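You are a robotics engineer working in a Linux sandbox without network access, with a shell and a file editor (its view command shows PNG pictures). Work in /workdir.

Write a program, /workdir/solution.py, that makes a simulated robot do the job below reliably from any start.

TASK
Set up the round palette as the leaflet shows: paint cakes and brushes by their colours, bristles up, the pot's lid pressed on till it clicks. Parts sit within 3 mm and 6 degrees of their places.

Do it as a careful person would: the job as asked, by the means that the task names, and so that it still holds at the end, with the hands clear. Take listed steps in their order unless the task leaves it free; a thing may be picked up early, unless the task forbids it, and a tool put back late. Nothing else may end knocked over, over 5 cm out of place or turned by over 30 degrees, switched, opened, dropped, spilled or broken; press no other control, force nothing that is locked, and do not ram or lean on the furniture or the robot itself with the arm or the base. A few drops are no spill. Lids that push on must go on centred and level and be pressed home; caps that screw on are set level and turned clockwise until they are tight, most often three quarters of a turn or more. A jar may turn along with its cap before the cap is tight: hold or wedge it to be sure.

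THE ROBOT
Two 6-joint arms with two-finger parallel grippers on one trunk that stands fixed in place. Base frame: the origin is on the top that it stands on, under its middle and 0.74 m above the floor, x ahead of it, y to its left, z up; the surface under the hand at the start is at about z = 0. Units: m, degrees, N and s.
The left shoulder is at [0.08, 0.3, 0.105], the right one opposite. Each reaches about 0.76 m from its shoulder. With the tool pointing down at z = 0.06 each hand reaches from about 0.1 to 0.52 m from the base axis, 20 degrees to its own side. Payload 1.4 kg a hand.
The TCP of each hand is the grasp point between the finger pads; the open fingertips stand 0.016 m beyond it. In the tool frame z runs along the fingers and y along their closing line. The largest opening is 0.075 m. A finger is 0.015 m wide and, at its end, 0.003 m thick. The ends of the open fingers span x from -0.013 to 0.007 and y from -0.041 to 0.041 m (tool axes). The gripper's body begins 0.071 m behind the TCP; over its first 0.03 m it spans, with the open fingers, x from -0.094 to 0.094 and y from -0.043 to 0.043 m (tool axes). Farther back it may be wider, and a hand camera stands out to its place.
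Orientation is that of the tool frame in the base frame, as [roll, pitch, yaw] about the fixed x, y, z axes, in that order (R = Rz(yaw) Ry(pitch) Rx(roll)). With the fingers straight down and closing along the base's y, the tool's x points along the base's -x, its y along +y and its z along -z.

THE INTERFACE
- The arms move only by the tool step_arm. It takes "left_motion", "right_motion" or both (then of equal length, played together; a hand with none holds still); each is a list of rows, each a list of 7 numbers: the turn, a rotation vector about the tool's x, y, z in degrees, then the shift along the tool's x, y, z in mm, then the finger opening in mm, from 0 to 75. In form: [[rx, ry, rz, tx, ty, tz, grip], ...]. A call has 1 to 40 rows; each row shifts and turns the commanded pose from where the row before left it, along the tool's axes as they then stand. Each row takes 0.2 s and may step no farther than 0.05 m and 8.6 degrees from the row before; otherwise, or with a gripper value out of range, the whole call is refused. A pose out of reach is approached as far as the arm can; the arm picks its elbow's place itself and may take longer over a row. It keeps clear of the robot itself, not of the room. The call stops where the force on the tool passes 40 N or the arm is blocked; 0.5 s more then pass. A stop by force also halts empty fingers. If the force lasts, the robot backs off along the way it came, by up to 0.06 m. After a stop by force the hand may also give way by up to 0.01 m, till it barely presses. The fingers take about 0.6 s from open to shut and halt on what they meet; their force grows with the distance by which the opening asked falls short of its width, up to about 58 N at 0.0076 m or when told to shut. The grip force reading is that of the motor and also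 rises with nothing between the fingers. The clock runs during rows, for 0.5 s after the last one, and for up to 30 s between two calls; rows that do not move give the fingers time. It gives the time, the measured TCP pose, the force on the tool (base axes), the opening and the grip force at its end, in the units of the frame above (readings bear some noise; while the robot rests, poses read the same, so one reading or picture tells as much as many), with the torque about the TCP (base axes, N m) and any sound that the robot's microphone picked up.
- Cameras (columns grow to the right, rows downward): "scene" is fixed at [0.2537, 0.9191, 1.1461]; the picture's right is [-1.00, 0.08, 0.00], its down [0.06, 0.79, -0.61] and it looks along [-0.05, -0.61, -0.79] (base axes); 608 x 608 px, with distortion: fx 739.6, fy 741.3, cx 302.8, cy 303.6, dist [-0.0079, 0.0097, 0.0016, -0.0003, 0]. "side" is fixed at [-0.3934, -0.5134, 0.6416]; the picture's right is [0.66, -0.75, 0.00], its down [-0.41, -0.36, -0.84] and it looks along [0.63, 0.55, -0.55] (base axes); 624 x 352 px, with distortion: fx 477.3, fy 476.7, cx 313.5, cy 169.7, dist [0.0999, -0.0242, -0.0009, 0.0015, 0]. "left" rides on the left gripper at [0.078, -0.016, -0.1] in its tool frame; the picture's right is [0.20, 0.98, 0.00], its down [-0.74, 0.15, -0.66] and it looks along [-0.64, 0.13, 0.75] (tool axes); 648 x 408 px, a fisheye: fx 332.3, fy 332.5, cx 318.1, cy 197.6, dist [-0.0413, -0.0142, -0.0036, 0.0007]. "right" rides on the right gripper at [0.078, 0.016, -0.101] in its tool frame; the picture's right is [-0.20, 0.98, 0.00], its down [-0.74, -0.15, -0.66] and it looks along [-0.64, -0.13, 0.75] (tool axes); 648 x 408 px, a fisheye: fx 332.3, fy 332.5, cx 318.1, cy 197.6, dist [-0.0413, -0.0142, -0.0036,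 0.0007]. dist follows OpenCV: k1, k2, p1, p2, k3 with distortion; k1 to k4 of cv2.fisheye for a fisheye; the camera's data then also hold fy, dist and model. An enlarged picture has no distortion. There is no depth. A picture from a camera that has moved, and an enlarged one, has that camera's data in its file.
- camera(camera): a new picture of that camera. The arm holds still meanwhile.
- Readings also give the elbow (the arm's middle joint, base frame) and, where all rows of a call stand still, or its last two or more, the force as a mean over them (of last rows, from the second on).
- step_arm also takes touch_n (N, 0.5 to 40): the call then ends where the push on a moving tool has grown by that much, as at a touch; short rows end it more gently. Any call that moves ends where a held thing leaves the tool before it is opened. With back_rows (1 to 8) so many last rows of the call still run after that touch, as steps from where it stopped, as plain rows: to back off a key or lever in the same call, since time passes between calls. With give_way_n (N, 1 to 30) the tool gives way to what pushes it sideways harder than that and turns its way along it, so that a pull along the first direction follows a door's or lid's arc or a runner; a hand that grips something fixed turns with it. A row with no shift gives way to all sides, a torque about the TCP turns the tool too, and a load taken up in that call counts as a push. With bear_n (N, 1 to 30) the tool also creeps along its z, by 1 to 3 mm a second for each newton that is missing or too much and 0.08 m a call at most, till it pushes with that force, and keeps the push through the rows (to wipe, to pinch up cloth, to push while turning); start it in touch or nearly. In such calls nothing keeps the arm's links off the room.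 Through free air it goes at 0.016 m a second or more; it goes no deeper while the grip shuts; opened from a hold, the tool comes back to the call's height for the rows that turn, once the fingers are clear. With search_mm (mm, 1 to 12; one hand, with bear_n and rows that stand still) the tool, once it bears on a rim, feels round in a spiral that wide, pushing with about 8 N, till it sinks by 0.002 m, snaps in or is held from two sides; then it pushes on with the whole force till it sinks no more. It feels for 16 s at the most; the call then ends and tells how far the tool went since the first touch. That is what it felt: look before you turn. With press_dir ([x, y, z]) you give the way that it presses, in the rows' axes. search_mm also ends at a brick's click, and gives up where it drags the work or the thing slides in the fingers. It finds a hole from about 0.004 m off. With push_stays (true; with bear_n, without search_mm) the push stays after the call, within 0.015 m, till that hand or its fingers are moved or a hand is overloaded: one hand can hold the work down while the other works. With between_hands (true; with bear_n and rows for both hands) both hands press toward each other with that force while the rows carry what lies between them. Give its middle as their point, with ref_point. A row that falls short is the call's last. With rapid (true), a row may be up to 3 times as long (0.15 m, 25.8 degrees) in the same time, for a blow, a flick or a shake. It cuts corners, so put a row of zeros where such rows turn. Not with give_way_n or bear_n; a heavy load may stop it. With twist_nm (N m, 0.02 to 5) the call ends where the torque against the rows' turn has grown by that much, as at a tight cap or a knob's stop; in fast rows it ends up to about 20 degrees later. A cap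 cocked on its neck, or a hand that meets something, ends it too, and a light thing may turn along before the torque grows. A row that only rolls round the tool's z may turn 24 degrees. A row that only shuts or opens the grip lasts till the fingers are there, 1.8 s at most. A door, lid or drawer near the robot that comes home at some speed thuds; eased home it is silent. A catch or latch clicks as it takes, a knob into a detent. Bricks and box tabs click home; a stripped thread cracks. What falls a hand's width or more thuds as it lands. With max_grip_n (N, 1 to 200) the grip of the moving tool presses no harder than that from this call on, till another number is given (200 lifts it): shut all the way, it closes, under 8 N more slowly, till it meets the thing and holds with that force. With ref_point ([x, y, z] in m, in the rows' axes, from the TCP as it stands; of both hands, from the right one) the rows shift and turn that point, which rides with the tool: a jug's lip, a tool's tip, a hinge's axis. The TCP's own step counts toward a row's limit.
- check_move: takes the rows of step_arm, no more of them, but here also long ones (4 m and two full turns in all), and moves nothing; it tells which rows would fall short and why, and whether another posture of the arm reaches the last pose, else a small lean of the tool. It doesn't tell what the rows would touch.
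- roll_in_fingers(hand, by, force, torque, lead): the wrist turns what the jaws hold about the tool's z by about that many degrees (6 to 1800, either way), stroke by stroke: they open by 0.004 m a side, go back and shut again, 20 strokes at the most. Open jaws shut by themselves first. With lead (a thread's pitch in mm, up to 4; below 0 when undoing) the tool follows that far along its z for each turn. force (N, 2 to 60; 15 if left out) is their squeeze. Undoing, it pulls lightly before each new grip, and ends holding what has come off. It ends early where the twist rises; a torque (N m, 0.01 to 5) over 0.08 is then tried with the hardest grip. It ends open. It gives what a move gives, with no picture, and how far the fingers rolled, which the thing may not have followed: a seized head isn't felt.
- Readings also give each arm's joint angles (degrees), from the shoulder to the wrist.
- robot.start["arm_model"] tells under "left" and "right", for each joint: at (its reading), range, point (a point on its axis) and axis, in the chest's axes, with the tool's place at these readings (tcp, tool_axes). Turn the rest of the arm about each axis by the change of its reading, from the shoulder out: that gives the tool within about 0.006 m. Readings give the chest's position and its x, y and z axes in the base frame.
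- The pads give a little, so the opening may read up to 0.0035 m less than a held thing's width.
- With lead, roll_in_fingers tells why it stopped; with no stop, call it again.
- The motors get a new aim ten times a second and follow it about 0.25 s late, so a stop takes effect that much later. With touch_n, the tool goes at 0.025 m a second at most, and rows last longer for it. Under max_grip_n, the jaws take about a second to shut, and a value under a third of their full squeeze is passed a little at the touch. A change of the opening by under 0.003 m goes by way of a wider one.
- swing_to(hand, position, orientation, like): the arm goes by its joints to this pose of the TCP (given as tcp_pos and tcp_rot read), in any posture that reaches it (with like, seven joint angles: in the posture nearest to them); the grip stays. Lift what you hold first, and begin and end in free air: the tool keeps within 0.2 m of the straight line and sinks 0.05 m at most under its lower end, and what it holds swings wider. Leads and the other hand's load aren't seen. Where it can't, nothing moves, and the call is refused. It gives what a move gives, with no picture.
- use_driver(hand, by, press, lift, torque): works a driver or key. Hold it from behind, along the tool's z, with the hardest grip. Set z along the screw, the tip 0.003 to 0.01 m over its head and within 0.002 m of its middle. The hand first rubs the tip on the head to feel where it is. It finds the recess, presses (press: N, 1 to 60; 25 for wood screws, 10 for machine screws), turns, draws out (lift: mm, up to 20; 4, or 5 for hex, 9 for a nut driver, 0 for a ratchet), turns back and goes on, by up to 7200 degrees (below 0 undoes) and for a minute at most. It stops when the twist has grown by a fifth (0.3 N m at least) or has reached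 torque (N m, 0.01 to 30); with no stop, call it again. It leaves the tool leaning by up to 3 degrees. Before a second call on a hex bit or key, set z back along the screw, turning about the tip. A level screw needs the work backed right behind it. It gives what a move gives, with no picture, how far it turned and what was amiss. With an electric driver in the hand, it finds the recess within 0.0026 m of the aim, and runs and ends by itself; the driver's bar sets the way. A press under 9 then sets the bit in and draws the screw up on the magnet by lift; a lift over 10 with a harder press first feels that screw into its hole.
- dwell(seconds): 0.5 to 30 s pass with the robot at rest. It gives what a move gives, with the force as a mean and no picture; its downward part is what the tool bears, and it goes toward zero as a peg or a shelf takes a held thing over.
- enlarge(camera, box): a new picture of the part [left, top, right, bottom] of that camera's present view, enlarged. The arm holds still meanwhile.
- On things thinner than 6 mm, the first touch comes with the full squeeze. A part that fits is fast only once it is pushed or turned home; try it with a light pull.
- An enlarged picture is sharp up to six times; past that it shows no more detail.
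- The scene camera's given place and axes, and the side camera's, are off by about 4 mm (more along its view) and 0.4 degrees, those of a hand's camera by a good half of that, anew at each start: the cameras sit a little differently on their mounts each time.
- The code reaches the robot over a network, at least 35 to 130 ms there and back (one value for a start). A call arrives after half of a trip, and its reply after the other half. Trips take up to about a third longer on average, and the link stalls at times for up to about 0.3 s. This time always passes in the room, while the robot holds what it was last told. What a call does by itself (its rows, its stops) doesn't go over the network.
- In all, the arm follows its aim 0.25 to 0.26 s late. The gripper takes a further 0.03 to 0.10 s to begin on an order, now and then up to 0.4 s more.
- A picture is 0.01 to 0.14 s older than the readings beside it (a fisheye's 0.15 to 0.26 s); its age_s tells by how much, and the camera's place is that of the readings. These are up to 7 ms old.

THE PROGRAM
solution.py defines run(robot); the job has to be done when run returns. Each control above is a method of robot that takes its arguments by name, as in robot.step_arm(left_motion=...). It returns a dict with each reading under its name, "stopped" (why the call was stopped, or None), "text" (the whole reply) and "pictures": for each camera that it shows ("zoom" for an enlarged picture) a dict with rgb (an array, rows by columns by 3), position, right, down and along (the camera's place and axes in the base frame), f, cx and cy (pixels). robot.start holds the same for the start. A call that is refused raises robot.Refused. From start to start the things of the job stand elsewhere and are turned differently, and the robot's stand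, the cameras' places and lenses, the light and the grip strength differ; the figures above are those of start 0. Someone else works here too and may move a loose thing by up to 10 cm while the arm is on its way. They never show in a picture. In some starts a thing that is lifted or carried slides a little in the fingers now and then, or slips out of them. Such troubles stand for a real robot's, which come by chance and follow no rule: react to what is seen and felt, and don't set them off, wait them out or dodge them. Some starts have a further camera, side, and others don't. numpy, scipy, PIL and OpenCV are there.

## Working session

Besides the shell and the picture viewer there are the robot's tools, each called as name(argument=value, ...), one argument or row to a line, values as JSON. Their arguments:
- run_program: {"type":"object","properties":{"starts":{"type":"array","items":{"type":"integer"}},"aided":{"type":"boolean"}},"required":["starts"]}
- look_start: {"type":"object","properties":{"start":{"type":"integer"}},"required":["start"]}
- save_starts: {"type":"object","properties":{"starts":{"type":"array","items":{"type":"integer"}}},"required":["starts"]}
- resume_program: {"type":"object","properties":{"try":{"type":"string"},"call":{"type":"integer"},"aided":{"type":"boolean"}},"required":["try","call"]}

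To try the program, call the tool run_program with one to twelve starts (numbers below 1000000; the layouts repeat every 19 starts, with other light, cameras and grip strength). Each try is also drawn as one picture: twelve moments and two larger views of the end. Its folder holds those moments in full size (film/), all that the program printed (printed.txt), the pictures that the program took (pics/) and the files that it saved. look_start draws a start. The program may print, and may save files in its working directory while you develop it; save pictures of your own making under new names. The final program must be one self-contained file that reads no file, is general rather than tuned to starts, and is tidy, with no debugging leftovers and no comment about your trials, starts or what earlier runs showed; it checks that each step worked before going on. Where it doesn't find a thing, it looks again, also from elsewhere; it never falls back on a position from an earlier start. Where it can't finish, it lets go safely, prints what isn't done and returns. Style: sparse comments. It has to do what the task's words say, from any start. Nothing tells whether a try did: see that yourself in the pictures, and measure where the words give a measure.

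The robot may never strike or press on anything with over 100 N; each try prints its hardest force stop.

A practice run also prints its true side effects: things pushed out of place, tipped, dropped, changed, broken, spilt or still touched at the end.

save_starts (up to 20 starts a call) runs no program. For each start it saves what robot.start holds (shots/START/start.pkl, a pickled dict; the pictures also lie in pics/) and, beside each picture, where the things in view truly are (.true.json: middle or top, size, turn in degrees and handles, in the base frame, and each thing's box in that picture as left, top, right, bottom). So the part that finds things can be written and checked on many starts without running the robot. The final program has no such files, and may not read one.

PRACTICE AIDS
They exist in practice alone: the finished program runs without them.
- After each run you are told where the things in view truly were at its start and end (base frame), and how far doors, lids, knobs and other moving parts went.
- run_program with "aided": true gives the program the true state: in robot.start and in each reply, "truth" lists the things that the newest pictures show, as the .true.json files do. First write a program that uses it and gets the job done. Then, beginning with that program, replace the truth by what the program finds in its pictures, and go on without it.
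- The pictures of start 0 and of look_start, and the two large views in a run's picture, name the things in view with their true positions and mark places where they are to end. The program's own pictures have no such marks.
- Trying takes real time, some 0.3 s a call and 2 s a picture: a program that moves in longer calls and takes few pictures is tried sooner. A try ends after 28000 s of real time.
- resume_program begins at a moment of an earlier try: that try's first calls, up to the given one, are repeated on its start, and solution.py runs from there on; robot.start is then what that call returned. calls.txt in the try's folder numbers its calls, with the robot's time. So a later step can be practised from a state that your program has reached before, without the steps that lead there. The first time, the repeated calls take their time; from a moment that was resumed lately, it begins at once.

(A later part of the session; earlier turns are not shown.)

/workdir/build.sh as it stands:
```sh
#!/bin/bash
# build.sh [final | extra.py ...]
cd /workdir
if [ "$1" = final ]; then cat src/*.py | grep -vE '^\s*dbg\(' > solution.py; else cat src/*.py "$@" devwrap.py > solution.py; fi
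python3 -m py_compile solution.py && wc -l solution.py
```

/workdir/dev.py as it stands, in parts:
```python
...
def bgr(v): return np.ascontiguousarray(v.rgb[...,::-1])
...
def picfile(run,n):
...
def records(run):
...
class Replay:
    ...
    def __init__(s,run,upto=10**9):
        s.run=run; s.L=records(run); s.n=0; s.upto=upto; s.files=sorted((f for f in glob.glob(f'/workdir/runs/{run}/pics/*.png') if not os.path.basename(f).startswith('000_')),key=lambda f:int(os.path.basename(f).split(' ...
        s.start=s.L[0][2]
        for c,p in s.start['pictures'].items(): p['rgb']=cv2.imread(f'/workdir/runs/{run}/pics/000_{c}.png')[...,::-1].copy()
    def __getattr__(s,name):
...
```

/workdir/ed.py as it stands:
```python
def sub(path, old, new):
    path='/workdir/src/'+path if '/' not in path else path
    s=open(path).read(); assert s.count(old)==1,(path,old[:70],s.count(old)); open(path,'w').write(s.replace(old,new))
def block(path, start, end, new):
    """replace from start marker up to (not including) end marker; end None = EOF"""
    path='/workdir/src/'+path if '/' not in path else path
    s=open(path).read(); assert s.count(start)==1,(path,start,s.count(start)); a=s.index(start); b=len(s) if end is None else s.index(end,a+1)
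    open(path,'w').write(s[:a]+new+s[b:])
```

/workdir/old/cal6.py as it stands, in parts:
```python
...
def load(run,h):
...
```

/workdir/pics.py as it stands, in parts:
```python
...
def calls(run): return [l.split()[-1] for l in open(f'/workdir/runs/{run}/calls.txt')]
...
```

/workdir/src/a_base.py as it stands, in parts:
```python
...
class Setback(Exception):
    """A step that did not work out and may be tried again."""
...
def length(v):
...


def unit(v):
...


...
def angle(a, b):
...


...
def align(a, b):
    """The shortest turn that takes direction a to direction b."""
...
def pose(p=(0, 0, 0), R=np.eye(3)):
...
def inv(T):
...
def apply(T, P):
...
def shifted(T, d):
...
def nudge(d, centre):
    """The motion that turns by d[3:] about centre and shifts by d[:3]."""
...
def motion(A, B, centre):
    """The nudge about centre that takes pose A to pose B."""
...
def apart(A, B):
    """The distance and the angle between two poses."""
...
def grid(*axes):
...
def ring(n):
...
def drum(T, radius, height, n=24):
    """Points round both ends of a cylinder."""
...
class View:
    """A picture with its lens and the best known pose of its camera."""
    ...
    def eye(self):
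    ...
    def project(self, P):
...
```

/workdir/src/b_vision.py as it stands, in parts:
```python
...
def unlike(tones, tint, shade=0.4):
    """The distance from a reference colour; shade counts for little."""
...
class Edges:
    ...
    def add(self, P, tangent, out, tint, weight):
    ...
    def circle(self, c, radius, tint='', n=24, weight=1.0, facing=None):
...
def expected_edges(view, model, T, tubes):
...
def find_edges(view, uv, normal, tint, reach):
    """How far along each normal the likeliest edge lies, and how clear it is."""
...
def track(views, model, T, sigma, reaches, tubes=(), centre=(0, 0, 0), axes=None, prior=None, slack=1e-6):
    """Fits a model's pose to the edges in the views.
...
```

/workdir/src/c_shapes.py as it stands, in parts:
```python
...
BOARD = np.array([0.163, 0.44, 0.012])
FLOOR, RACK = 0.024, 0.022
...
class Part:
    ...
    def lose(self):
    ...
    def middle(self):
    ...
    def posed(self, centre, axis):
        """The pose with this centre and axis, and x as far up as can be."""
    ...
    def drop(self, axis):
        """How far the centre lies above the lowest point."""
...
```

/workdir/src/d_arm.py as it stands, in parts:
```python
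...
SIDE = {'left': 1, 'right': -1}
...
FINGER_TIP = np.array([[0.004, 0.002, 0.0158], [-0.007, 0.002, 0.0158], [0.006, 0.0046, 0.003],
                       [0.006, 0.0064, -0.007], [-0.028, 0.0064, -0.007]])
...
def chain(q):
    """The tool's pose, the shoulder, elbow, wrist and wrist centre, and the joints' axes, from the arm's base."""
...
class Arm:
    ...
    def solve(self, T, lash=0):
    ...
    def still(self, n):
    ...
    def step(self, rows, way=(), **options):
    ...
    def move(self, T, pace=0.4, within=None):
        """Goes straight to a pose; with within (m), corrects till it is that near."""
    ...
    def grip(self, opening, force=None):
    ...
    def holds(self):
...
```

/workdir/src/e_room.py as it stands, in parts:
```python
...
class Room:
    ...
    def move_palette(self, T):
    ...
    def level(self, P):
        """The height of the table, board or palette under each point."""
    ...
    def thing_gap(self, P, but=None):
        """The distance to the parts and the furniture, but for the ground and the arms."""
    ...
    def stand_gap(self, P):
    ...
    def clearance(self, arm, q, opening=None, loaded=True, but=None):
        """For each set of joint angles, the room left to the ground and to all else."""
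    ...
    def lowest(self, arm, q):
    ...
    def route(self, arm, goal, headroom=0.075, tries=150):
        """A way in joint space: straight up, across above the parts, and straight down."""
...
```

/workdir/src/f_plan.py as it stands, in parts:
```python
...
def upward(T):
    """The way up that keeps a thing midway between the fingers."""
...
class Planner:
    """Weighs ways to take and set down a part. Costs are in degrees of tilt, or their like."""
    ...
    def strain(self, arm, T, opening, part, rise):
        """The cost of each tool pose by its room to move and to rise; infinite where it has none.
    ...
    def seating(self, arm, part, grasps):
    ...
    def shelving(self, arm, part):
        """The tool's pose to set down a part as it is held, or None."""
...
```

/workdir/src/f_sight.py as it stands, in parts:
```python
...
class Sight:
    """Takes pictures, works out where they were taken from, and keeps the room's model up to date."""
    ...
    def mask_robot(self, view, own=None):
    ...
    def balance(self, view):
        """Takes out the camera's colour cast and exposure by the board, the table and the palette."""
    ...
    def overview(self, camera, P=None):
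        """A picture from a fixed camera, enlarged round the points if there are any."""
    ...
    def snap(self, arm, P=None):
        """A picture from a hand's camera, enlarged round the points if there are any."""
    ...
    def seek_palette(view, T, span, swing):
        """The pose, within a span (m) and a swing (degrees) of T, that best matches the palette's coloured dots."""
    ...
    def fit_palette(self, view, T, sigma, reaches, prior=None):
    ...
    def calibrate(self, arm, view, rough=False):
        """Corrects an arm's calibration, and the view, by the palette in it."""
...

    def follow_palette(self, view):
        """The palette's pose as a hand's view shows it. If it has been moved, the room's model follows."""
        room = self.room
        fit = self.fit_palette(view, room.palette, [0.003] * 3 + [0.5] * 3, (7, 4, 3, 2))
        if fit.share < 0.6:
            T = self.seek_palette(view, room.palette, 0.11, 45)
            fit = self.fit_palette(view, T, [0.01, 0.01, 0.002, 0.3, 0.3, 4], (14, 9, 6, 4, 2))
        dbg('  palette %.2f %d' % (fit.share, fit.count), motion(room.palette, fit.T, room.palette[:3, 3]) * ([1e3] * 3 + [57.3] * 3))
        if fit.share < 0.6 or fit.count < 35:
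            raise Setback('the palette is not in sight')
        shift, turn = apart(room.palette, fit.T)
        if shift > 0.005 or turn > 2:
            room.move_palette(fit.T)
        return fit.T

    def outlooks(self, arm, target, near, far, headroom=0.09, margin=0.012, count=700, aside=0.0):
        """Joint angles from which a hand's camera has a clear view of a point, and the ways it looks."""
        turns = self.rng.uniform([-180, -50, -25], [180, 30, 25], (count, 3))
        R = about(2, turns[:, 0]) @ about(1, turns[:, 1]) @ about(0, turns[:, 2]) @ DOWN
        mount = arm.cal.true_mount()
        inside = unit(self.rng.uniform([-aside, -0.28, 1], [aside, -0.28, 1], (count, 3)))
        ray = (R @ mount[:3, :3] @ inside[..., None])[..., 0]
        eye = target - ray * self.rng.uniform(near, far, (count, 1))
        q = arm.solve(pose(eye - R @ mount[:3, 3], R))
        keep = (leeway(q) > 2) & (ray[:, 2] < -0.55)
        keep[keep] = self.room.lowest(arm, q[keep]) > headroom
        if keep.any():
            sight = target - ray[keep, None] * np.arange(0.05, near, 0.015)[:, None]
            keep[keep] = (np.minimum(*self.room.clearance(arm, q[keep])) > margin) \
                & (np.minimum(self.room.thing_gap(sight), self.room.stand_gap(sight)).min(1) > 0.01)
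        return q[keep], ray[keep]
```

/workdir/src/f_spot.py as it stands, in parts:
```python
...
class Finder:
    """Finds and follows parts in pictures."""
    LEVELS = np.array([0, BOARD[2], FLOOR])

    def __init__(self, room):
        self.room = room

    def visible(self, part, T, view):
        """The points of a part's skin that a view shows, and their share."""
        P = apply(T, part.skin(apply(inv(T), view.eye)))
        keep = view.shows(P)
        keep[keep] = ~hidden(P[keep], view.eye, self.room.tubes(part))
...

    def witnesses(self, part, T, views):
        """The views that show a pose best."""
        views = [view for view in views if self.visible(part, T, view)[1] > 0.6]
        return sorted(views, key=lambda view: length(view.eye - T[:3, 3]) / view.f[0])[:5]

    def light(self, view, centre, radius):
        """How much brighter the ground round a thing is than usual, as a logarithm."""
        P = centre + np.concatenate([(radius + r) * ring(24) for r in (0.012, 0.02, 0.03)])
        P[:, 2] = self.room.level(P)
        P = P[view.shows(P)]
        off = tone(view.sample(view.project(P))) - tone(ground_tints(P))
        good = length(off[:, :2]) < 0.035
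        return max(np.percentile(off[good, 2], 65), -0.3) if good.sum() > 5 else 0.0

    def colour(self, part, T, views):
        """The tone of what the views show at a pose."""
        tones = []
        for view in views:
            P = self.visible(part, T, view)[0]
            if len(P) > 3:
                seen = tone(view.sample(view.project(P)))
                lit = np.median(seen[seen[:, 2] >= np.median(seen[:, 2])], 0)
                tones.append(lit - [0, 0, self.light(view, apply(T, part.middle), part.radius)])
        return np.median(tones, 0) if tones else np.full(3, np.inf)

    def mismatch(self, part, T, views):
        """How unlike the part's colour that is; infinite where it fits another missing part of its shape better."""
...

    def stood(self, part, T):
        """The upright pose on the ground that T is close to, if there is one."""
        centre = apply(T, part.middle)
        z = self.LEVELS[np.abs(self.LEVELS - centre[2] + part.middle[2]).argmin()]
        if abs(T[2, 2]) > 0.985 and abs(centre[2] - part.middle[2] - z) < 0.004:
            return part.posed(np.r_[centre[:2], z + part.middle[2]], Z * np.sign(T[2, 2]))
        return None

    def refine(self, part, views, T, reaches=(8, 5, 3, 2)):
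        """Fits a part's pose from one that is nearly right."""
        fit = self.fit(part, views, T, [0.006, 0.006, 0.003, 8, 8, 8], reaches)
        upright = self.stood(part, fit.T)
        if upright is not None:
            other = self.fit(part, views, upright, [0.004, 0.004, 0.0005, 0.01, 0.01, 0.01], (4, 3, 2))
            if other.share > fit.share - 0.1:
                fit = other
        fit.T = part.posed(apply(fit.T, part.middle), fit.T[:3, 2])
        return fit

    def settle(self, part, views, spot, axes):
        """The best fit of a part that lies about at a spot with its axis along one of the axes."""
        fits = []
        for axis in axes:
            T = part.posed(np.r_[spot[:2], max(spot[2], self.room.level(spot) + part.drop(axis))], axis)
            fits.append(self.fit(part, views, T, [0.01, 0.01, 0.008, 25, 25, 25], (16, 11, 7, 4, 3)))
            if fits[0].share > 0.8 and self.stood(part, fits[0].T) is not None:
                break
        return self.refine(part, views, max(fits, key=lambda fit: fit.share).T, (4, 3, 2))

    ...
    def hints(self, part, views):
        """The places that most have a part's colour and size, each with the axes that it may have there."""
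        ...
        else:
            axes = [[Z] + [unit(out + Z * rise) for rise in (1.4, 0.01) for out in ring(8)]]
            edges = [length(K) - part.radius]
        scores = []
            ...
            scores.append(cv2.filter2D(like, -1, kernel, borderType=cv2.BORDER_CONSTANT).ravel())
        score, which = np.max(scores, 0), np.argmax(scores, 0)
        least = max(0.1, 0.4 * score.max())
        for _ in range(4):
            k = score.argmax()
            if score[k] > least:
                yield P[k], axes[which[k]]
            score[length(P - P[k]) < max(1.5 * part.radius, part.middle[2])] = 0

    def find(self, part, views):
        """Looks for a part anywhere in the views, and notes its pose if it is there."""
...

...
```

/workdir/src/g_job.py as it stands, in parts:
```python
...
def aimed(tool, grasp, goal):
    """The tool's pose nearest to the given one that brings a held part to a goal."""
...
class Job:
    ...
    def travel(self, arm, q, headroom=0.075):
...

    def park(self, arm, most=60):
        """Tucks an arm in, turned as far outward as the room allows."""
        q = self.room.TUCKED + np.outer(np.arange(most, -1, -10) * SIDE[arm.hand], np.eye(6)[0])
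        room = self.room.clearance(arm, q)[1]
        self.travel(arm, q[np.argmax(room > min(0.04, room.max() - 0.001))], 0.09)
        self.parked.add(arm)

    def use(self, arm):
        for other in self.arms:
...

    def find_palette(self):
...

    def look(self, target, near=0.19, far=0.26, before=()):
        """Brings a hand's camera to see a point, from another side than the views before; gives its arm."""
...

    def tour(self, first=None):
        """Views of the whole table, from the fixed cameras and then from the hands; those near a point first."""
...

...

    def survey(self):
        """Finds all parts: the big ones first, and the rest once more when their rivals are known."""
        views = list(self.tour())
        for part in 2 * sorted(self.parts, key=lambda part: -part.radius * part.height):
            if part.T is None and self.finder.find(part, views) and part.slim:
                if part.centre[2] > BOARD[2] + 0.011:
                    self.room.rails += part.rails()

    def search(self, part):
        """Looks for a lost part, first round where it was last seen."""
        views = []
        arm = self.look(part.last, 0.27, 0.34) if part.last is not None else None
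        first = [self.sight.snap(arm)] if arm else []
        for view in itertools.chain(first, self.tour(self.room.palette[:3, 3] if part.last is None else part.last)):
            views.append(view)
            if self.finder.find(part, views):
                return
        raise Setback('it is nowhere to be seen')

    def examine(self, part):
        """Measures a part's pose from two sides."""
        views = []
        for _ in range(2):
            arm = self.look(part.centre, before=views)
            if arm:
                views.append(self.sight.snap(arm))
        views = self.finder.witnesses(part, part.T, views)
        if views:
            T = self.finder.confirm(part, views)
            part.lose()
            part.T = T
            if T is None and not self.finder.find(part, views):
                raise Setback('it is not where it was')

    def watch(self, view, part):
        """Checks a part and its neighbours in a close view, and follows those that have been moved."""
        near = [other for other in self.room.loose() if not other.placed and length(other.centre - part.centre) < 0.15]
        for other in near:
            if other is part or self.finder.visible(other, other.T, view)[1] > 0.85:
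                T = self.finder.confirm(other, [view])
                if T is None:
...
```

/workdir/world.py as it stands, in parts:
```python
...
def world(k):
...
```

```bash
cd /workdir && python3 - <<'E'
from ed import *
block('f_spot.py','    def witnesses(','    def light(','''    def witnesses(self, part, T, views, least=0.6):
        """The views that show a pose best."""
        views = [view for view in views if self.visible(part, T, view)[1] > least]
        return sorted(views, key=lambda view: length(view.eye - T[:3, 3]) / view.f[0])[:5]

''')
sub('f_spot.py','else np.full(3, np.inf)','else np.ones(3)')
block('f_spot.py','    def stood(','    def settle(','''    def stood(self, part, T):
        """The pose at rest on level ground that T is close to, if there is one: a brush lies, all else stands."""
        centre = apply(T, part.middle)
        axis = unit(T[:3, 2] * [1, 1, 0]) if part.slim else Z * np.sign(T[2, 2])
        heights = np.array([0, BOARD[2], RACK if part.slim else FLOOR]) + part.drop(axis)
        z = heights[np.abs(heights - centre[2]).argmin()]
        if angle(T[:3, 2], axis) < (3 if part.slim else 12) and abs(centre[2] - z) < 0.0045:
            return part.posed(np.r_[centre[:2], z], axis)
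        return None

    def refine(self, part, views, T, reaches=(8, 5, 3, 2)):
        """Fits a part's pose from one that is nearly right."""
        fit = self.fit(part, views, T, [0.006, 0.006, 0.003, 8, 8, 8], reaches)
        rest = self.stood(part, fit.T)
        if rest is not None:
            other = self.fit(part, views, rest, [0.004, 0.004, 0.0003, 0.01, 0.01, 4], (4, 3, 2))
            if other.share > fit.share - 0.1:
                fit = other
        fit.T = part.posed(apply(fit.T, part.middle), fit.T[:3, 2])
        return fit

''')
sub('f_spot.py','''    LEVELS = np.array([0, BOARD[2], FLOOR])
''','')
sub('f_spot.py','''        score, which = np.max(scores, 0), np.argmax(scores, 0)
        least = max(0.1, 0.4 * score.max())
''','''        score, which = np.max(scores, 0), np.argmax(scores, 0)
        score[np.minimum(self.room.thing_gap(P, part), self.room.stand_gap(P)) < 0.002] = 0
        least = max(0.1, 0.4 * score.max())
        if part.last is not None and not part.slim:
            yield P[length((P - part.last)[:, :2]).argmin()], axes[0]
''')
block('f_spot.py','    def find(self',None,'''    def doubt(self, part, T):
        """How hard it is to believe that a part has come to rest at a pose."""
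        room, centre = self.room, apply(T, part.middle)
        if min(room.thing_gap(centre, part), room.stand_gap(centre)) < -0.002:
            return np.inf
        hull = part.hull(T)
        afloat = (hull[:, 2] - room.level(hull)).min() if part.slim else centre[2] - part.drop(T[:3, 2]) - room.level(hull).max()
        sunk = room.level(hull).min() - hull[:, 2].min()
        doubt = 30 * max(afloat - (0.013 if part.slim else 0.005), sunk - 0.004, 0)
        around = centre + (part.radius + part.middle[2]) * ring(12)
        propped = np.ptp(room.level(around)) > 0 or room.level(centre) == FLOOR or room.thing_gap(around, part).min() < 0.005
        if not propped and 15 < angle(T[:3, 2], Z) % 90 < 75:
            doubt += 0.25
        if part.last is not None and length((centre - part.last)[:2]) > 0.16:
            doubt += 0.1
        return doubt + 0.25 * sum(length(centre - ghost) < 0.02 for ghost in part.ghosts)

    def find(self, part, views, least=0.45):
        """Looks for a part anywhere in the views, and notes its pose if it is there."""
        found = []
        for spot, axes in self.hints(part, views):
            near = self.witnesses(part, part.posed(spot, axes[0]), views)
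            if near and unlike(self.colour(part, part.posed(spot, axes[0]), near), part.tint) < 5:
                fit = self.settle(part, near, spot, axes)
                if fit.count > 25 and self.witnesses(part, fit.T, near, 0.7):
                    found.append((fit.share - 0.1 * self.mismatch(part, fit.T, near) - self.doubt(part, fit.T), fit.T))
        score, T = max(found, key=lambda entry: entry[0], default=(0, None))
        if score > least:
            self.note(part, T)
        dbg('found' if score > least else 'unfound', part.name, T is not None and (apply(T, part.middle), 'tilt %.0f' % angle(T[:3, 2], Z)), ['%.2f' % f[0] for f in found], len(views))
        return score > least

    def note(self, part, T):
        part.T = T
        if part.slim and not part.tumbled and abs(part.centre[2] - part.radius - RACK) < 0.0045:
            part.rack = T

    def confirm(self, part, view):
        """Refits a part in a close view, keeping its height and tilt; False if it is not there."""
        def fit(shift):
            return self.fit(part, [view], shifted(part.T, shift), [0.005, 0.005, 0.0006, 0.5, 0.5, 3], (12, 8, 5, 3, 2))
        best = fit(0)
        if best.share < 0.6:
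            other = max((fit(shift) for shift in 0.008 * ring(6)), key=lambda entry: entry.share)
            best = other if other.share > best.share + 0.15 else best
        colour = unlike(self.colour(part, best.T, [view]), part.tint, 0.7)
        dbg('  confirm', part.name, '%.2f' % best.share, 'colour %.1f' % colour, (apply(best.T, part.middle) - part.centre) * 1e3, '%.1f' % angle(best.T[:3, 2], part.T[:3, 2]))
        if best.share < 0.4 or colour > 4:
            return False
        self.note(part, best.T)
        return True

    def hollowness(self, part, T, view):
        """How clearly a view shows the hollow of a part's top at a pose."""
        return track([view], part.hollow, T, [0.0003] * 3 + [0.5] * 3, (4, 3)).share

    def held(self, arm, view):
        """Measures how a part lies in the fingers; False if the view does not show it there."""
        part, tool = arm.held, arm.tool

        def fit(grasp, shift, turn):
            return track([view], part.model, tool @ grasp, [shift, 0.0015, shift, 0.5, turn, 0.5], (12, 8, 5, 3, 2), (),
                         apply(inv(grasp), 0.01 * Z), tool[:3, :3])
        best = fit(arm.grasp, 0.0015, 1)
        if best.share < 0.85:
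            slides = grid([-0.006, 0, 0.006], [0, 0.006], [-20, 0, 20]) if best.share < 0.6 else np.zeros((1, 3))
            other = max((fit(nudge(np.array([x, 0, z, 0, np.radians(turn), 0]), 0.01 * Z) @ arm.grasp, 0.005, 12)
                         for x, z, turn in slides), key=lambda entry: entry.share)
            best = other if other.share > max(best.share + 0.12, 0.6) else best
        dbg('  held %.2f' % best.share, motion(arm.grasp, inv(tool) @ best.T, 0.01 * Z) * ([1e3] * 3 + [57.3] * 3), arm.width)
        if best.share > 0.35:
            arm.grasp = inv(tool) @ best.T
        part.T = tool @ arm.grasp
        return best.share > 0.35
''')
block('f_sight.py','    def follow_palette(','    def outlooks(','''    def follow_palette(self, view):
        """The palette's pose as a hand's view shows it. If it has been moved, the room's model follows."""
        room = self.room
        fit = self.fit_palette(view, room.palette, [0.002] * 3 + [0.4] * 3, (7, 4, 3, 2))
        dbg('  palette %.2f %d' % (fit.share, fit.count), motion(room.palette, fit.T, room.palette[:3, 3]) * ([1e3] * 3 + [57.3] * 3))
        if fit.share < 0.55 and fit.total > 20:
            if not self.check_palette(view):
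                raise Setback('the palette is not in sight')
            fit = self.fit_palette(view, room.palette, [0.002] * 3 + [0.4] * 3, (7, 4, 3, 2))
        return fit.T

    def check_palette(self, last_resort=None):
        """Brings the palette's pose up to date by the fixed cameras, or else by a view at hand."""
        room = self.room
        fixed = (self.overview(camera, drum(room.palette, 0.15, 0)) for camera in self.known)
        for view in itertools.chain(fixed, [last_resort] if last_resort else []):
            fit = self.fit_palette(view, room.palette, [0.003, 0.003, 1e-5, 1e-3, 1e-3, 1.5], (8, 5, 3, 2))
            if fit.share < 0.55:
                T = self.seek_palette(view, room.palette, 0.11, 45)
                fit = self.fit_palette(view, T, [0.01, 0.01, 1e-5, 1e-3, 1e-3, 4], (14, 9, 6, 4, 2))
            dbg('  check palette %.2f %d' % (fit.share, fit.count), (motion(room.palette, fit.T, room.palette[:3, 3]) * ([1e3] * 3 + [57.3] * 3))[[0, 1, 5]])
            if fit.share > 0.55 and fit.count > 70:
                room.move_palette(fit.T)
                return True
        return False

''')
block('g_job.py','    def park(','    def use(','''    def park(self, arm, most=60):
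        """Tucks an arm in, turned as far outward as the room allows."""
        q = self.room.TUCKED + np.outer(np.arange(most, -1, -10) * SIDE[arm.hand], np.eye(6)[0])
        room = self.room.clearance(arm, q)[1]
        self.travel(arm, q[np.argmax(room > min(0.04, room.max() - 0.001))], 0.09)
        self.parked.add(arm)

''')
block('g_job.py','    def look(','    def tour(','''    def look(self, target, near=0.19, far=0.26, before=(), facing=Z):
        """Brings a hand's camera to see a point from the side it faces, apart from the views before; gives its arm."""
        arms = sorted(self.arms, key=lambda arm: length(arm.base[:3, 3] - target) + 0.08 * (arm in self.parked))
        for (more, aside, margin), arm in itertools.product(((0, 0.2, 0.025), (0.06, 0.7, 0.02), (0.2, 0.7, 0.012)), arms):
            q, ray = self.sight.outlooks(arm, target, near, far + more, margin=margin, count=1000, aside=aside)
            cost = length(q - arm.q) + (2 if facing is Z else 10) * angle(ray, -facing)
            for view in before:
                cost += 12 * (40 - angle(ray, target - view.eye)).clip(0)
            for k in np.argsort(cost)[:3]:
                self.use(arm)
                if self.room.route(arm, q[k], tries=10) is not None:
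                    self.travel(arm, q[k])
                    return arm
        return None

''')
block('g_job.py','    def survey(',None,'''    def survey(self):
        """Finds all parts: the big ones first, and the rest once more when their rivals are known."""
        views = list(self.tour())
        for part in 2 * sorted(self.parts, key=lambda part: -part.radius * part.height):
            if part.T is None and self.finder.find(part, views):
                part.sure = self.finder.stood(part, part.T) is not None

    def search(self, part):
        """Looks for a lost part, first round where it was last seen."""
        views = []
        last = self.room.palette[:3, 3] if part.last is None else part.last * [1, 1, 0]
        arm = self.look(last, 0.27, 0.34)
        for view in itertools.chain([self.sight.snap(arm)] if arm else [], self.tour(last)):
            views.append(view)
            if self.finder.find(part, views[-1:], 0.6):
                return
        if not self.finder.find(part, views, 0.25):
            raise Setback('it is nowhere to be seen')

    def examine(self, part):
        """Measures a part's pose from two sides."""
        views = []
        for _ in range(2):
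            arm = self.look(part.centre, before=views)
            if arm:
                views.append(self.sight.snap(arm))
        if self.finder.witnesses(part, part.T, views, 0.4):
            fit = self.finder.refine(part, views, part.T, (14, 9, 5, 3, 2))
            colour = unlike(self.finder.colour(part, fit.T, views), part.tint)
            dbg('  examine', part.name, '%.2f' % fit.share, 'colour %.1f' % colour, apply(fit.T, part.middle), '%.1f' % angle(fit.T[:3, 2], Z))
            part.lose()
            if fit.share > 0.6 and colour < 3.5:
                self.finder.note(part, fit.T)
            elif not self.finder.find(part, views, 0.4):
                part.ghosts.append(part.last)
                raise Setback('it is not where it was')
        if not part.slim and (part.tumbled or angle(part.T[:3, 2], Z) > 55):
            self.orient(part)
        part.sure = True

    def orient(self, part):
        """Tells a tipped part's hollow top from its underside."""
        poses = [part.posed(part.centre, sign * part.T[:3, 2]) for sign in (1, -1)]
        scores = [0.4, 0.4]
        for k, T in enumerate(poses):
            arm = self.look(part.centre, 0.15, 0.24, facing=T[:3, 2]) if T[2, 2] > -0.3 else None
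            if arm:
                view = self.sight.snap(arm, part.hull(margin=0.012))
                T = self.finder.fit(part, [view], T, [0.002] * 3 + [2] * 3, (16, 10, 6, 3)).T
                if angle(view.eye - part.centre, T[:3, 2]) < 72:
                    scores[k] = self.finder.hollowness(part, T, view)
        dbg('  orient', part.name, scores, 'call', REC.n)
        part.T = poses[int(np.argmax(scores))]

    # Handling parts

    def lower(self, arm, goal, way=Z, past=0.0):
        """Goes down to a pose in short stages, till it is there or held up; gives the way that is left."""
        while True:
            wanted = max((arm.tool - goal)[:3, 3] @ way - 0.009, -past)
            wanted = wanted if wanted > 0.002 else -past
            arm.move(shifted(goal, wanted * way), 0.25)
            left = (arm.tool - goal)[:3, 3] @ way
            dbg('  lower %.1f' % (wanted * 1e3), (arm.tool - goal)[:3, 3] * 1e3, arm.force)
            if left > wanted + 0.0035 or wanted <= 0:
                return left

    def clear_of_ground(self, arm, T, opening):
        """A tool pose, raised as far as the fingers need."""
        return shifted(T, max(0.0003 - self.room.clearance(arm, arm.solve(T[None]), opening, False)[0][0], 0) * Z)

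    def take(self, part, plan):
        arm, pick, up = plan.arm, plan.pick, upward(plan.pick)
        self.use(arm)
        arm.opening = plan.opening
        self.travel(arm, arm.solve(shifted(pick, Planner.HOVER * up)))
        for height in (Planner.HOVER, 0.024 if part.name == 'pot' else 0.016):
            if height < Planner.HOVER:
                arm.move(shifted(pick, height * up), 0.4)
            centre, axis, view = part.centre, part.T[:3, 2], self.sight.snap(arm)
            if not self.finder.confirm(part, view):
                part.lose()
                self.finder.find(part, [view], 0.55)
                raise Setback('it has been moved')
            pick = pose(part.centre, align(axis, part.T[:3, 2])) @ shifted(pick, -centre)
            if length(part.centre - centre) > 0.01 or self.room.clearance(arm, arm.solve(pick[None]), but=part)[1][0] < -0.002:
                raise Setback('it has been shifted')
        pick = self.clear_of_ground(arm, pick, plan.opening)
        if self.lower(arm, pick, up) > 0.003 or arm.balked:
            arm.berth += 0.003 * arm.balked
            part.sure = arm.balked
            raise Setback('the fingers did not get round it')
        if apart(arm.tool, pick)[0] > 0.0012:
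            arm.move(pick, 0.2)
        arm.grip(0, self.GRIP)
        arm.step(arm.still(2))
        dbg('  gripped', arm.width, (arm.tool - pick)[:3, 3] * 1e3, arm.force)
        if abs(arm.width + 0.001 - 2 * part.radius) > 0.003:
            arm.grip(plan.opening)
            part.sure = False
            raise Setback('the grasp missed')
        arm.held, arm.grasp = part, inv(arm.tool) @ part.T
        arm.grasp[1, 3] -= apply(arm.grasp, part.middle)[1]
        arm.move(shifted(arm.tool, 0.025 * Z), 0.3)
        self.regard(arm)

    def regard(self, arm, P=None):
        """Checks that a part is still held, and how; gives the view."""
        view = self.sight.snap(arm, P)
        if not arm.holds() or not self.finder.held(arm, view):
            raise Setback('it is not held properly')
        return view

    def release(self, arm):
        part = arm.held
        part.T = arm.tool @ arm.grasp
        arm.grip(2 * part.radius + Planner.PLAY)
        arm.held = None
        if part.slim and abs(part.T[2, 2]) > 0.7:
            arm.move(shifted(arm.tool, -0.04 * arm.tool[:3, 2]), 0.3)
        else:
            arm.move(shifted(arm.tool, Planner.HOVER * upward(arm.tool)), 0.3)

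    def set_aside(self, arm, put=None):
        """Sets the held part down with the tool turned and placed as put, or else right below where it is."""
        part, start = arm.held, arm.tool if put is None else put

        def goal():
            T = start @ arm.grasp
            centre = apply(T, part.middle)
            T = shifted(start, (self.room.level(centre) + part.drop(T[:3, 2]) - centre[2]) * Z)
            return self.clear_of_ground(arm, T, 2 * part.radius + Planner.PLAY)
        if put is not None:
            self.travel(arm, arm.solve(shifted(goal(), 0.02 * Z)), 0.05)
            self.finder.held(arm, self.sight.snap(arm))
        if self.lower(arm, goal()) > 0.008 and put is not None:
            self.planner.spurned.append((arm, put))
            raise Setback('something is in the way')
        self.release(arm)
        part.tumbled = part.slim or angle(part.T[:3, 2], Z) > 45
        part.lose()
        part.sure = self.finder.find(part, [self.sight.snap(arm)]) and not part.tumbled \\
            and self.finder.stood(part, part.T) is not None

    def aim(self, arm, goal, offset, hover):
        """Brings the held part just over its seat, or an offset from it; gives the seat and the tool's goal."""
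        part = arm.held
        for turn in range(4):
            seat = self.room.palette @ part.seat
            view = self.regard(arm, drum(seat @ pose(0.03 * Z), 0.035, 0.045) if part.slim else None)
            seat = self.sight.follow_palette(view) @ part.seat
            goal = aimed(goal, arm.grasp, shifted(seat, offset))
            off = (part.T - seat)[:3, 3] - offset
            dbg('  off', off * 1e3, 'call', REC.n)
            if length(off[:2]) > 0.012:
                self.travel(arm, arm.solve(shifted(goal, (part.depth + 2 * hover) * Z)), 0.05)
            elif turn and length(off[:2]) < 0.0012 or turn == 3:
                break
            else:
                arm.move(shifted(goal, (part.depth + hover) * Z), 0.3)
        return seat, goal

    def seat(self, arm, put):
        """Sets the held part into its seat, trying a little to each side if it does not go in."""
        part, room = arm.held, self.room
        opening, hover = 2 * part.radius + Planner.PLAY, 0.004 if part.slim else 0.005
        self.sight.check_palette()
        goal = aimed(put, arm.grasp, room.palette @ part.seat)
        if self.planner.strain(arm, goal[None], opening, part, part.depth + 0.02)[0] > 70:
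            cost, puts = self.planner.seating(arm, part, inv(arm.grasp)[None])
            if cost[0] == np.inf:
                raise Setback('it cannot be set in as it is held')
            goal = puts[0]
        self.travel(arm, arm.solve(shifted(goal, (part.depth + (0.008 if part.slim else 0.016)) * Z)), 0.05)
        across = unit(goal[:3, 1] * [1, 1, 0])
        ahead = np.cross(across, Z)
        for offset in 0.002 * np.array([0 * Z, 0 * Z, ahead, -ahead, across, -across, 2 * ahead, -2 * ahead]):
            seat, goal = self.aim(arm, goal, offset, hover)
            stop = self.clear_of_ground(arm, goal, opening)
            raised = (stop - goal)[2, 3]
            if raised > Planner.SINK + 0.001 or room.clearance(arm, arm.solve(stop[None]), opening, False)[1][0] < -0.002:
                raise Setback('it has slid too far in the fingers')
            left = raised + self.lower(arm, stop, past=0.0007)
            if left < min(raised + 0.003, part.depth - 0.002) or part.slim and left < part.depth / 2:
                break
            arm.move(shifted(arm.tool, (part.depth + hover + 0.002 - left) * Z), 0.3)
        else:
            raise Setback('it did not go in')
        self.release(arm)
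        view = self.sight.snap(arm)
        self.judge(part, [view], self.sight.follow_palette(view))

    def judge(self, part, views, palette):
        """Notes whether the views show a part in its seat."""
        fit = self.finder.fit(part, views, palette @ part.seat, [0.003, 0.003, 0.002, 2, 2, 2], (8, 5, 3, 2))
        error = inv(palette @ part.seat) @ fit.T
        shift, tilt = length(apply(error, part.middle) - part.middle), angle(error[:3, 2], Z)
        colour = unlike(self.finder.colour(part, fit.T, views), part.tint, 0.7)
        dbg('  judge', part.name, '%.2f' % fit.share, (apply(error, part.middle) - part.middle) * 1e3, 'tilt %.1f colour %.1f' % (tilt, colour), 'call', REC.n)
        part.placed = part.sure = fit.share > 0.45 and colour < 4 and shift < 0.0028 and tilt < 5
        part.T = self.room.palette @ part.seat

    def recover(self):
        """Frees the hands after a setback, setting down what they hold."""
        for arm in self.arms:
            part = arm.held
            if part is not None:
                arm.step(arm.still(1))
                part.T = arm.tool @ arm.grasp
                if arm.holds():
                    self.set_aside(arm, self.planner.shelving(arm, part))
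                else:
                    arm.held, part.tumbled = None, True
                    part.lose()
            if self.room.lowest(arm, arm.q) < 0.05:
                arm.move(shifted(arm.tool, Planner.HOVER * upward(arm.tool)), 0.3)

    def locate(self, part):
        """Makes sure of a part's pose, and notes if it is in its seat."""
        if part.T is None:
            self.search(part)
        if not part.sure:
            self.examine(part)
            seat = self.room.palette @ part.seat
            if length(part.centre - apply(seat, part.middle)) < 0.0025 and angle(part.T[:3, 2], Z) < 4:
                part.T, part.placed = seat, True

    def shift(self, part):
        """Takes a part to its seat, or one step nearer to it."""
        plan = self.planner.plan(part)
        dbg('=====', part.name, 'call', REC.n, 'cost %.0f' % plan.cost, plan.arm and (plan.arm.hand, plan.final, float(plan.opening), plan.arm.solve(plan.pick).round(), plan.arm.solve(plan.put).round()))
        if plan.cost == np.inf:
            part.sure = False
            raise Setback('there is no way to grasp it')
        self.planner.spurned.append((plan.arm, plan.pick))
        self.take(part, plan)
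        self.planner.spurned[-1] = (plan.arm, plan.put)
        if plan.final:
            self.seat(plan.arm, plan.put)
        else:
            self.set_aside(plan.arm, plan.put)
        self.planner.spurned.pop()

    def install(self, part, tries=10):
        self.planner.spurned = []
        for _ in range(tries):
            try:
                self.recover()
                if not part.placed:
                    self.locate(part)
                if not part.placed:
                    self.shift(part)
                if part.placed:
                    return
            except (Setback, self.robot.Refused) as setback:
                print('%s: %s' % (part.name, setback))
                dbg('SETBACK', part.name, setback, 'call', REC.n)

    def work(self):
        self.find_palette()
        for arm in self.arms:
            self.calibrate(arm)
        self.survey()
        for part in self.parts:
            self.install(part)
        for arm in self.arms:
            self.park(arm)


def run(robot):
    job = Job(robot)
    job.work()
    print('not done:', [part.name for part in job.parts if not part.placed])
''')
E
cat > devwrap.py <<'E'


# ---- development wrapper ----
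import pickle as _pickle, traceback as _tb, time as _time
_LOG=open('dev.log','w')
CAP=globals().get('CAP',1100)
class _Cap(BaseException): pass
def dbg(*a):
    with np.printoptions(precision=4,suppress=True,linewidth=200): print(*a,file=_LOG,flush=True)
def _lean(r):
    r=dict(r); r['pictures']={c:{k:v for k,v in p.items() if k!='rgb'} for c,p in (r.get('pictures') or {}).items()}; return r
class _Rec:
    def __init__(s,robot):
        s._r=robot; s.start=robot.start; s.Refused=robot.Refused; s.n=0; s.t=0; s.truth=robot.start.get('truth')
        s.f=open('rec.pkl','wb') if getattr(robot,'replay',False) is not True else None
        s.g=open('state.pkl','wb') if s.f else None
        if s.f: _pickle.dump(('start',None,_lean(robot.start)),s.f)
    def __getattr__(s,name):
        def call(**k):
            s.n+=1
            if s.n>CAP: raise _Cap()
            try: r=getattr(s._r,name)(**k)
            except s.Refused as e:
                dbg('REFUSED',name,e)
                if s.f: _pickle.dump((name,k,str(e)),s.f); s.f.flush()
                raise
            if s.f: _pickle.dump((name,k,_lean(r)),s.f); s.f.flush()
            s.t=r.get('t',s.t)
            if r.get('truth'): s.truth=r['truth']
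            if r.get('stopped'): dbg('STOPPED call',s.n,r['stopped'])
            if name=='step_arm' and any(w in r['text'] for w in('sound','click','thud','crack','out of reach','short')): dbg('TEXT call',s.n,[l for l in r['text'].split('\n') if not l.startswith(('left_','right_','t:','chest'))],r.get('sound'))
            return r
        return call
def _dump(sight,view,kind):
    if not REC.g: return
    room=sight.room
    d=dict(n=REC.n,kind=kind,T=view.T,lens=getattr(view,'lens',None),palette=room.palette,board=room.board,fixes=dict(sight.fixes),known=list(sight.known),
      parts=[{k:getattr(p,k) for k in('T','last','rack','placed','sure','tumbled')} for p in room.parts],
      arms=[dict(q=a.q,lash=a.lash,width=a.width,opening=a.opening,reading=a.reading,grasp=a.grasp,held=a.held and a.held.name,state=a.cal.state,mount=a.cal.mount,n=len(a.cal.sightings)) for a in room.arms])
    _pickle.dump(d,REC.g); REC.g.flush()
_snap,_over=Sight.snap,Sight.overview
def _snap2(s,arm,P=None):
    v=_snap(s,arm,P); _dump(s,v,arm.hand); return v
def _over2(s,camera,P=None):
    v=_over(s,camera,P); _dump(s,v,camera); return v
Sight.snap,Sight.overview=_snap2,_over2
_run=run
def run(robot):
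    global REC
    REC=_Rec(robot); t=_time.time()
    try: _run(REC)
    except _Cap: print('CAPPED')
    except Exception: dbg(_tb.format_exc()); print(_tb.format_exc()[-600:])
    print('calls',REC.n,'t',REC.t,'real %.0f'%(_time.time()-t),'cpu %.0f'%_time.process_time())
E
cat > ex4.py <<'E'


CAP = 520
_aim = Job.aim
def _aim2(self, arm, goal, offset, hover):
    out = _aim(self, arm, goal, offset, hover)
    if arm.held.slim:
        self.sight.snap(arm)
        for camera in self.sight.known:
            self.sight.overview(camera, drum(self.room.palette @ arm.held.seat @ pose(0.03 * Z), 0.06, 0.04))
        dbg('  EXTRA', REC.n)
    return out
Job.aim = _aim2


def press(self, arm):
    lid = [p for p in self.parts if p.name == 'lid'][0]
    view = self.sight.snap(arm)
    top = apply(self.sight.follow_palette(view) @ lid.seat, lid.height * Z)
    R = arm.tool[:3, :3]
    tips = FINGER_TIP[:2] * [1, 0, 1] @ R.T
    w = np.exp(-tips[:, 2] / 0.0003); tip = w @ tips / w.sum()
    goal = pose(top - tip, R)
    for camera in self.sight.known: self.sight.overview(camera, drum(self.room.palette @ lid.seat, 0.06, 0.02))
    arm.opening = 0.042
    arm.move(shifted(goal, 0.006 * Z), 0.3, 0.001)
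    self.sight.snap(arm)
    for k in range(16):
        reply = arm.step([[0, 0, 0, *(-2.0 * arm.tool[2, :3]), 42]] + arm.still(2))
        dbg('  press', REC.n, (arm.tool - goal)[:3, 3] * 1e3, arm.force, reply['stopped'])
        if reply['stopped'] or 'click' in reply['text']:
            dbg(reply['text'][-400:], list(reply)); break
    self.sight.snap(arm)
    arm.move(shifted(goal, 0.03 * Z), 0.3)
    self.sight.snap(arm)
    for camera in self.sight.known: self.sight.overview(camera, drum(self.room.palette @ lid.seat, 0.06, 0.02))


def work(self):
    self.find_palette()
    for arm in self.arms:
        self.calibrate(arm); dbg(arm.hand, arm.cal.state[[0, 2]])
    self.survey()
    for part in self.parts:
        if 'cake' in part.name:
            if part.T is not None and angle(part.T[:3, 2], Z) > 55: self.install(part, 4)
            continue
        self.install(part, 4)
        if part.name == 'lid' and part.placed:
            press(self, [a for a in self.arms if a not in self.parked][0])
    for arm in self.arms: self.park(arm)
Job.work = work
def run(robot):
    job = Job(robot); job.work()
    print('placed:', [part.name for part in job.parts if part.placed])
E
./build.sh ex4.py; cat >> dev.py <<'E'
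class Stub:
    def __init__(s,start): s.start=start
_cache={}
def states(run):
    if run not in _cache:
        f=open(f'/workdir/runs/{run}/state.pkl','rb'); D={}
        while True:
            try: d=pickle.load(f); D[d['n']]=d
            except EOFError: break
        _cache[run]=(D,records(run))
    return _cache[run]
def restore(run,n):
    """job, view, arm as they stood when picture call n was taken"""
    D,L=states(run); d=D[n]; start=L[0][2]
    for c,p in start['pictures'].items():
        if 'rgb' not in p: p['rgb']=cv2.imread(f'/workdir/runs/{run}/pics/000_{c}.png')[...,::-1].copy()
    job=Job(Stub(start)); room=job.room; room.palette,room.board=d['palette'],d['board']; job.sight.fixes=d['fixes']; job.sight.known=d['known']
    for p,s in zip(job.parts,d['parts']): p.__dict__.update(s)
    job.by={p.name:p for p in job.parts}; own=None
    for a,s in zip(job.arms,d['arms']):
        for k in('q','lash','width','opening','reading','grasp'): setattr(a,k,s[k])
        a.held=job.by.get(s['held']); a.cal.state=s['state']; a.cal.mount=s['mount']; a.cal.sightings=[0]*s['n']
        if a.hand==d['kind']: own=a
    v=View(picfile(run,n)); v.T=d['T']; v.lens=d['lens']; v.n=n; job.sight.mask_robot(v,own); job.sight.balance(v); v.truth=L[n][2].get('truth')
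    return job,v,own
def tile(v,p,f,label,size=260):
    P,uv,n,t,w=expected_edges(v,p.model,f.T,()); e,c=find_edges(v,uv,n,t,2); h=size//2
    mid=v.project(apply(f.T,p.middle)); half=int(max(np.ptp(uv,axis=0).max()*.8,20)); sc=h/half
    M=np.array([[sc,0,h-sc*mid[0]],[0,sc,h-sc*mid[1]]]); im=cv2.warpAffine(bgr(v),M,(size,size),flags=cv2.INTER_CUBIC)
    for q,g in zip((uv-mid)*sc+h,c/(1+(e/.9)**4)): cv2.circle(im,tuple(int(x) for x in q),1,(0,255,0) if g>.6 else (0,255,255) if g>.3 else (0,0,255),-1)
    cv2.putText(im,'%s %.2f %d'%(label,f.share,f.count),(22,14),0,.45,(255,255,255),1); return im
E
```

```text
2057 solution.py
```

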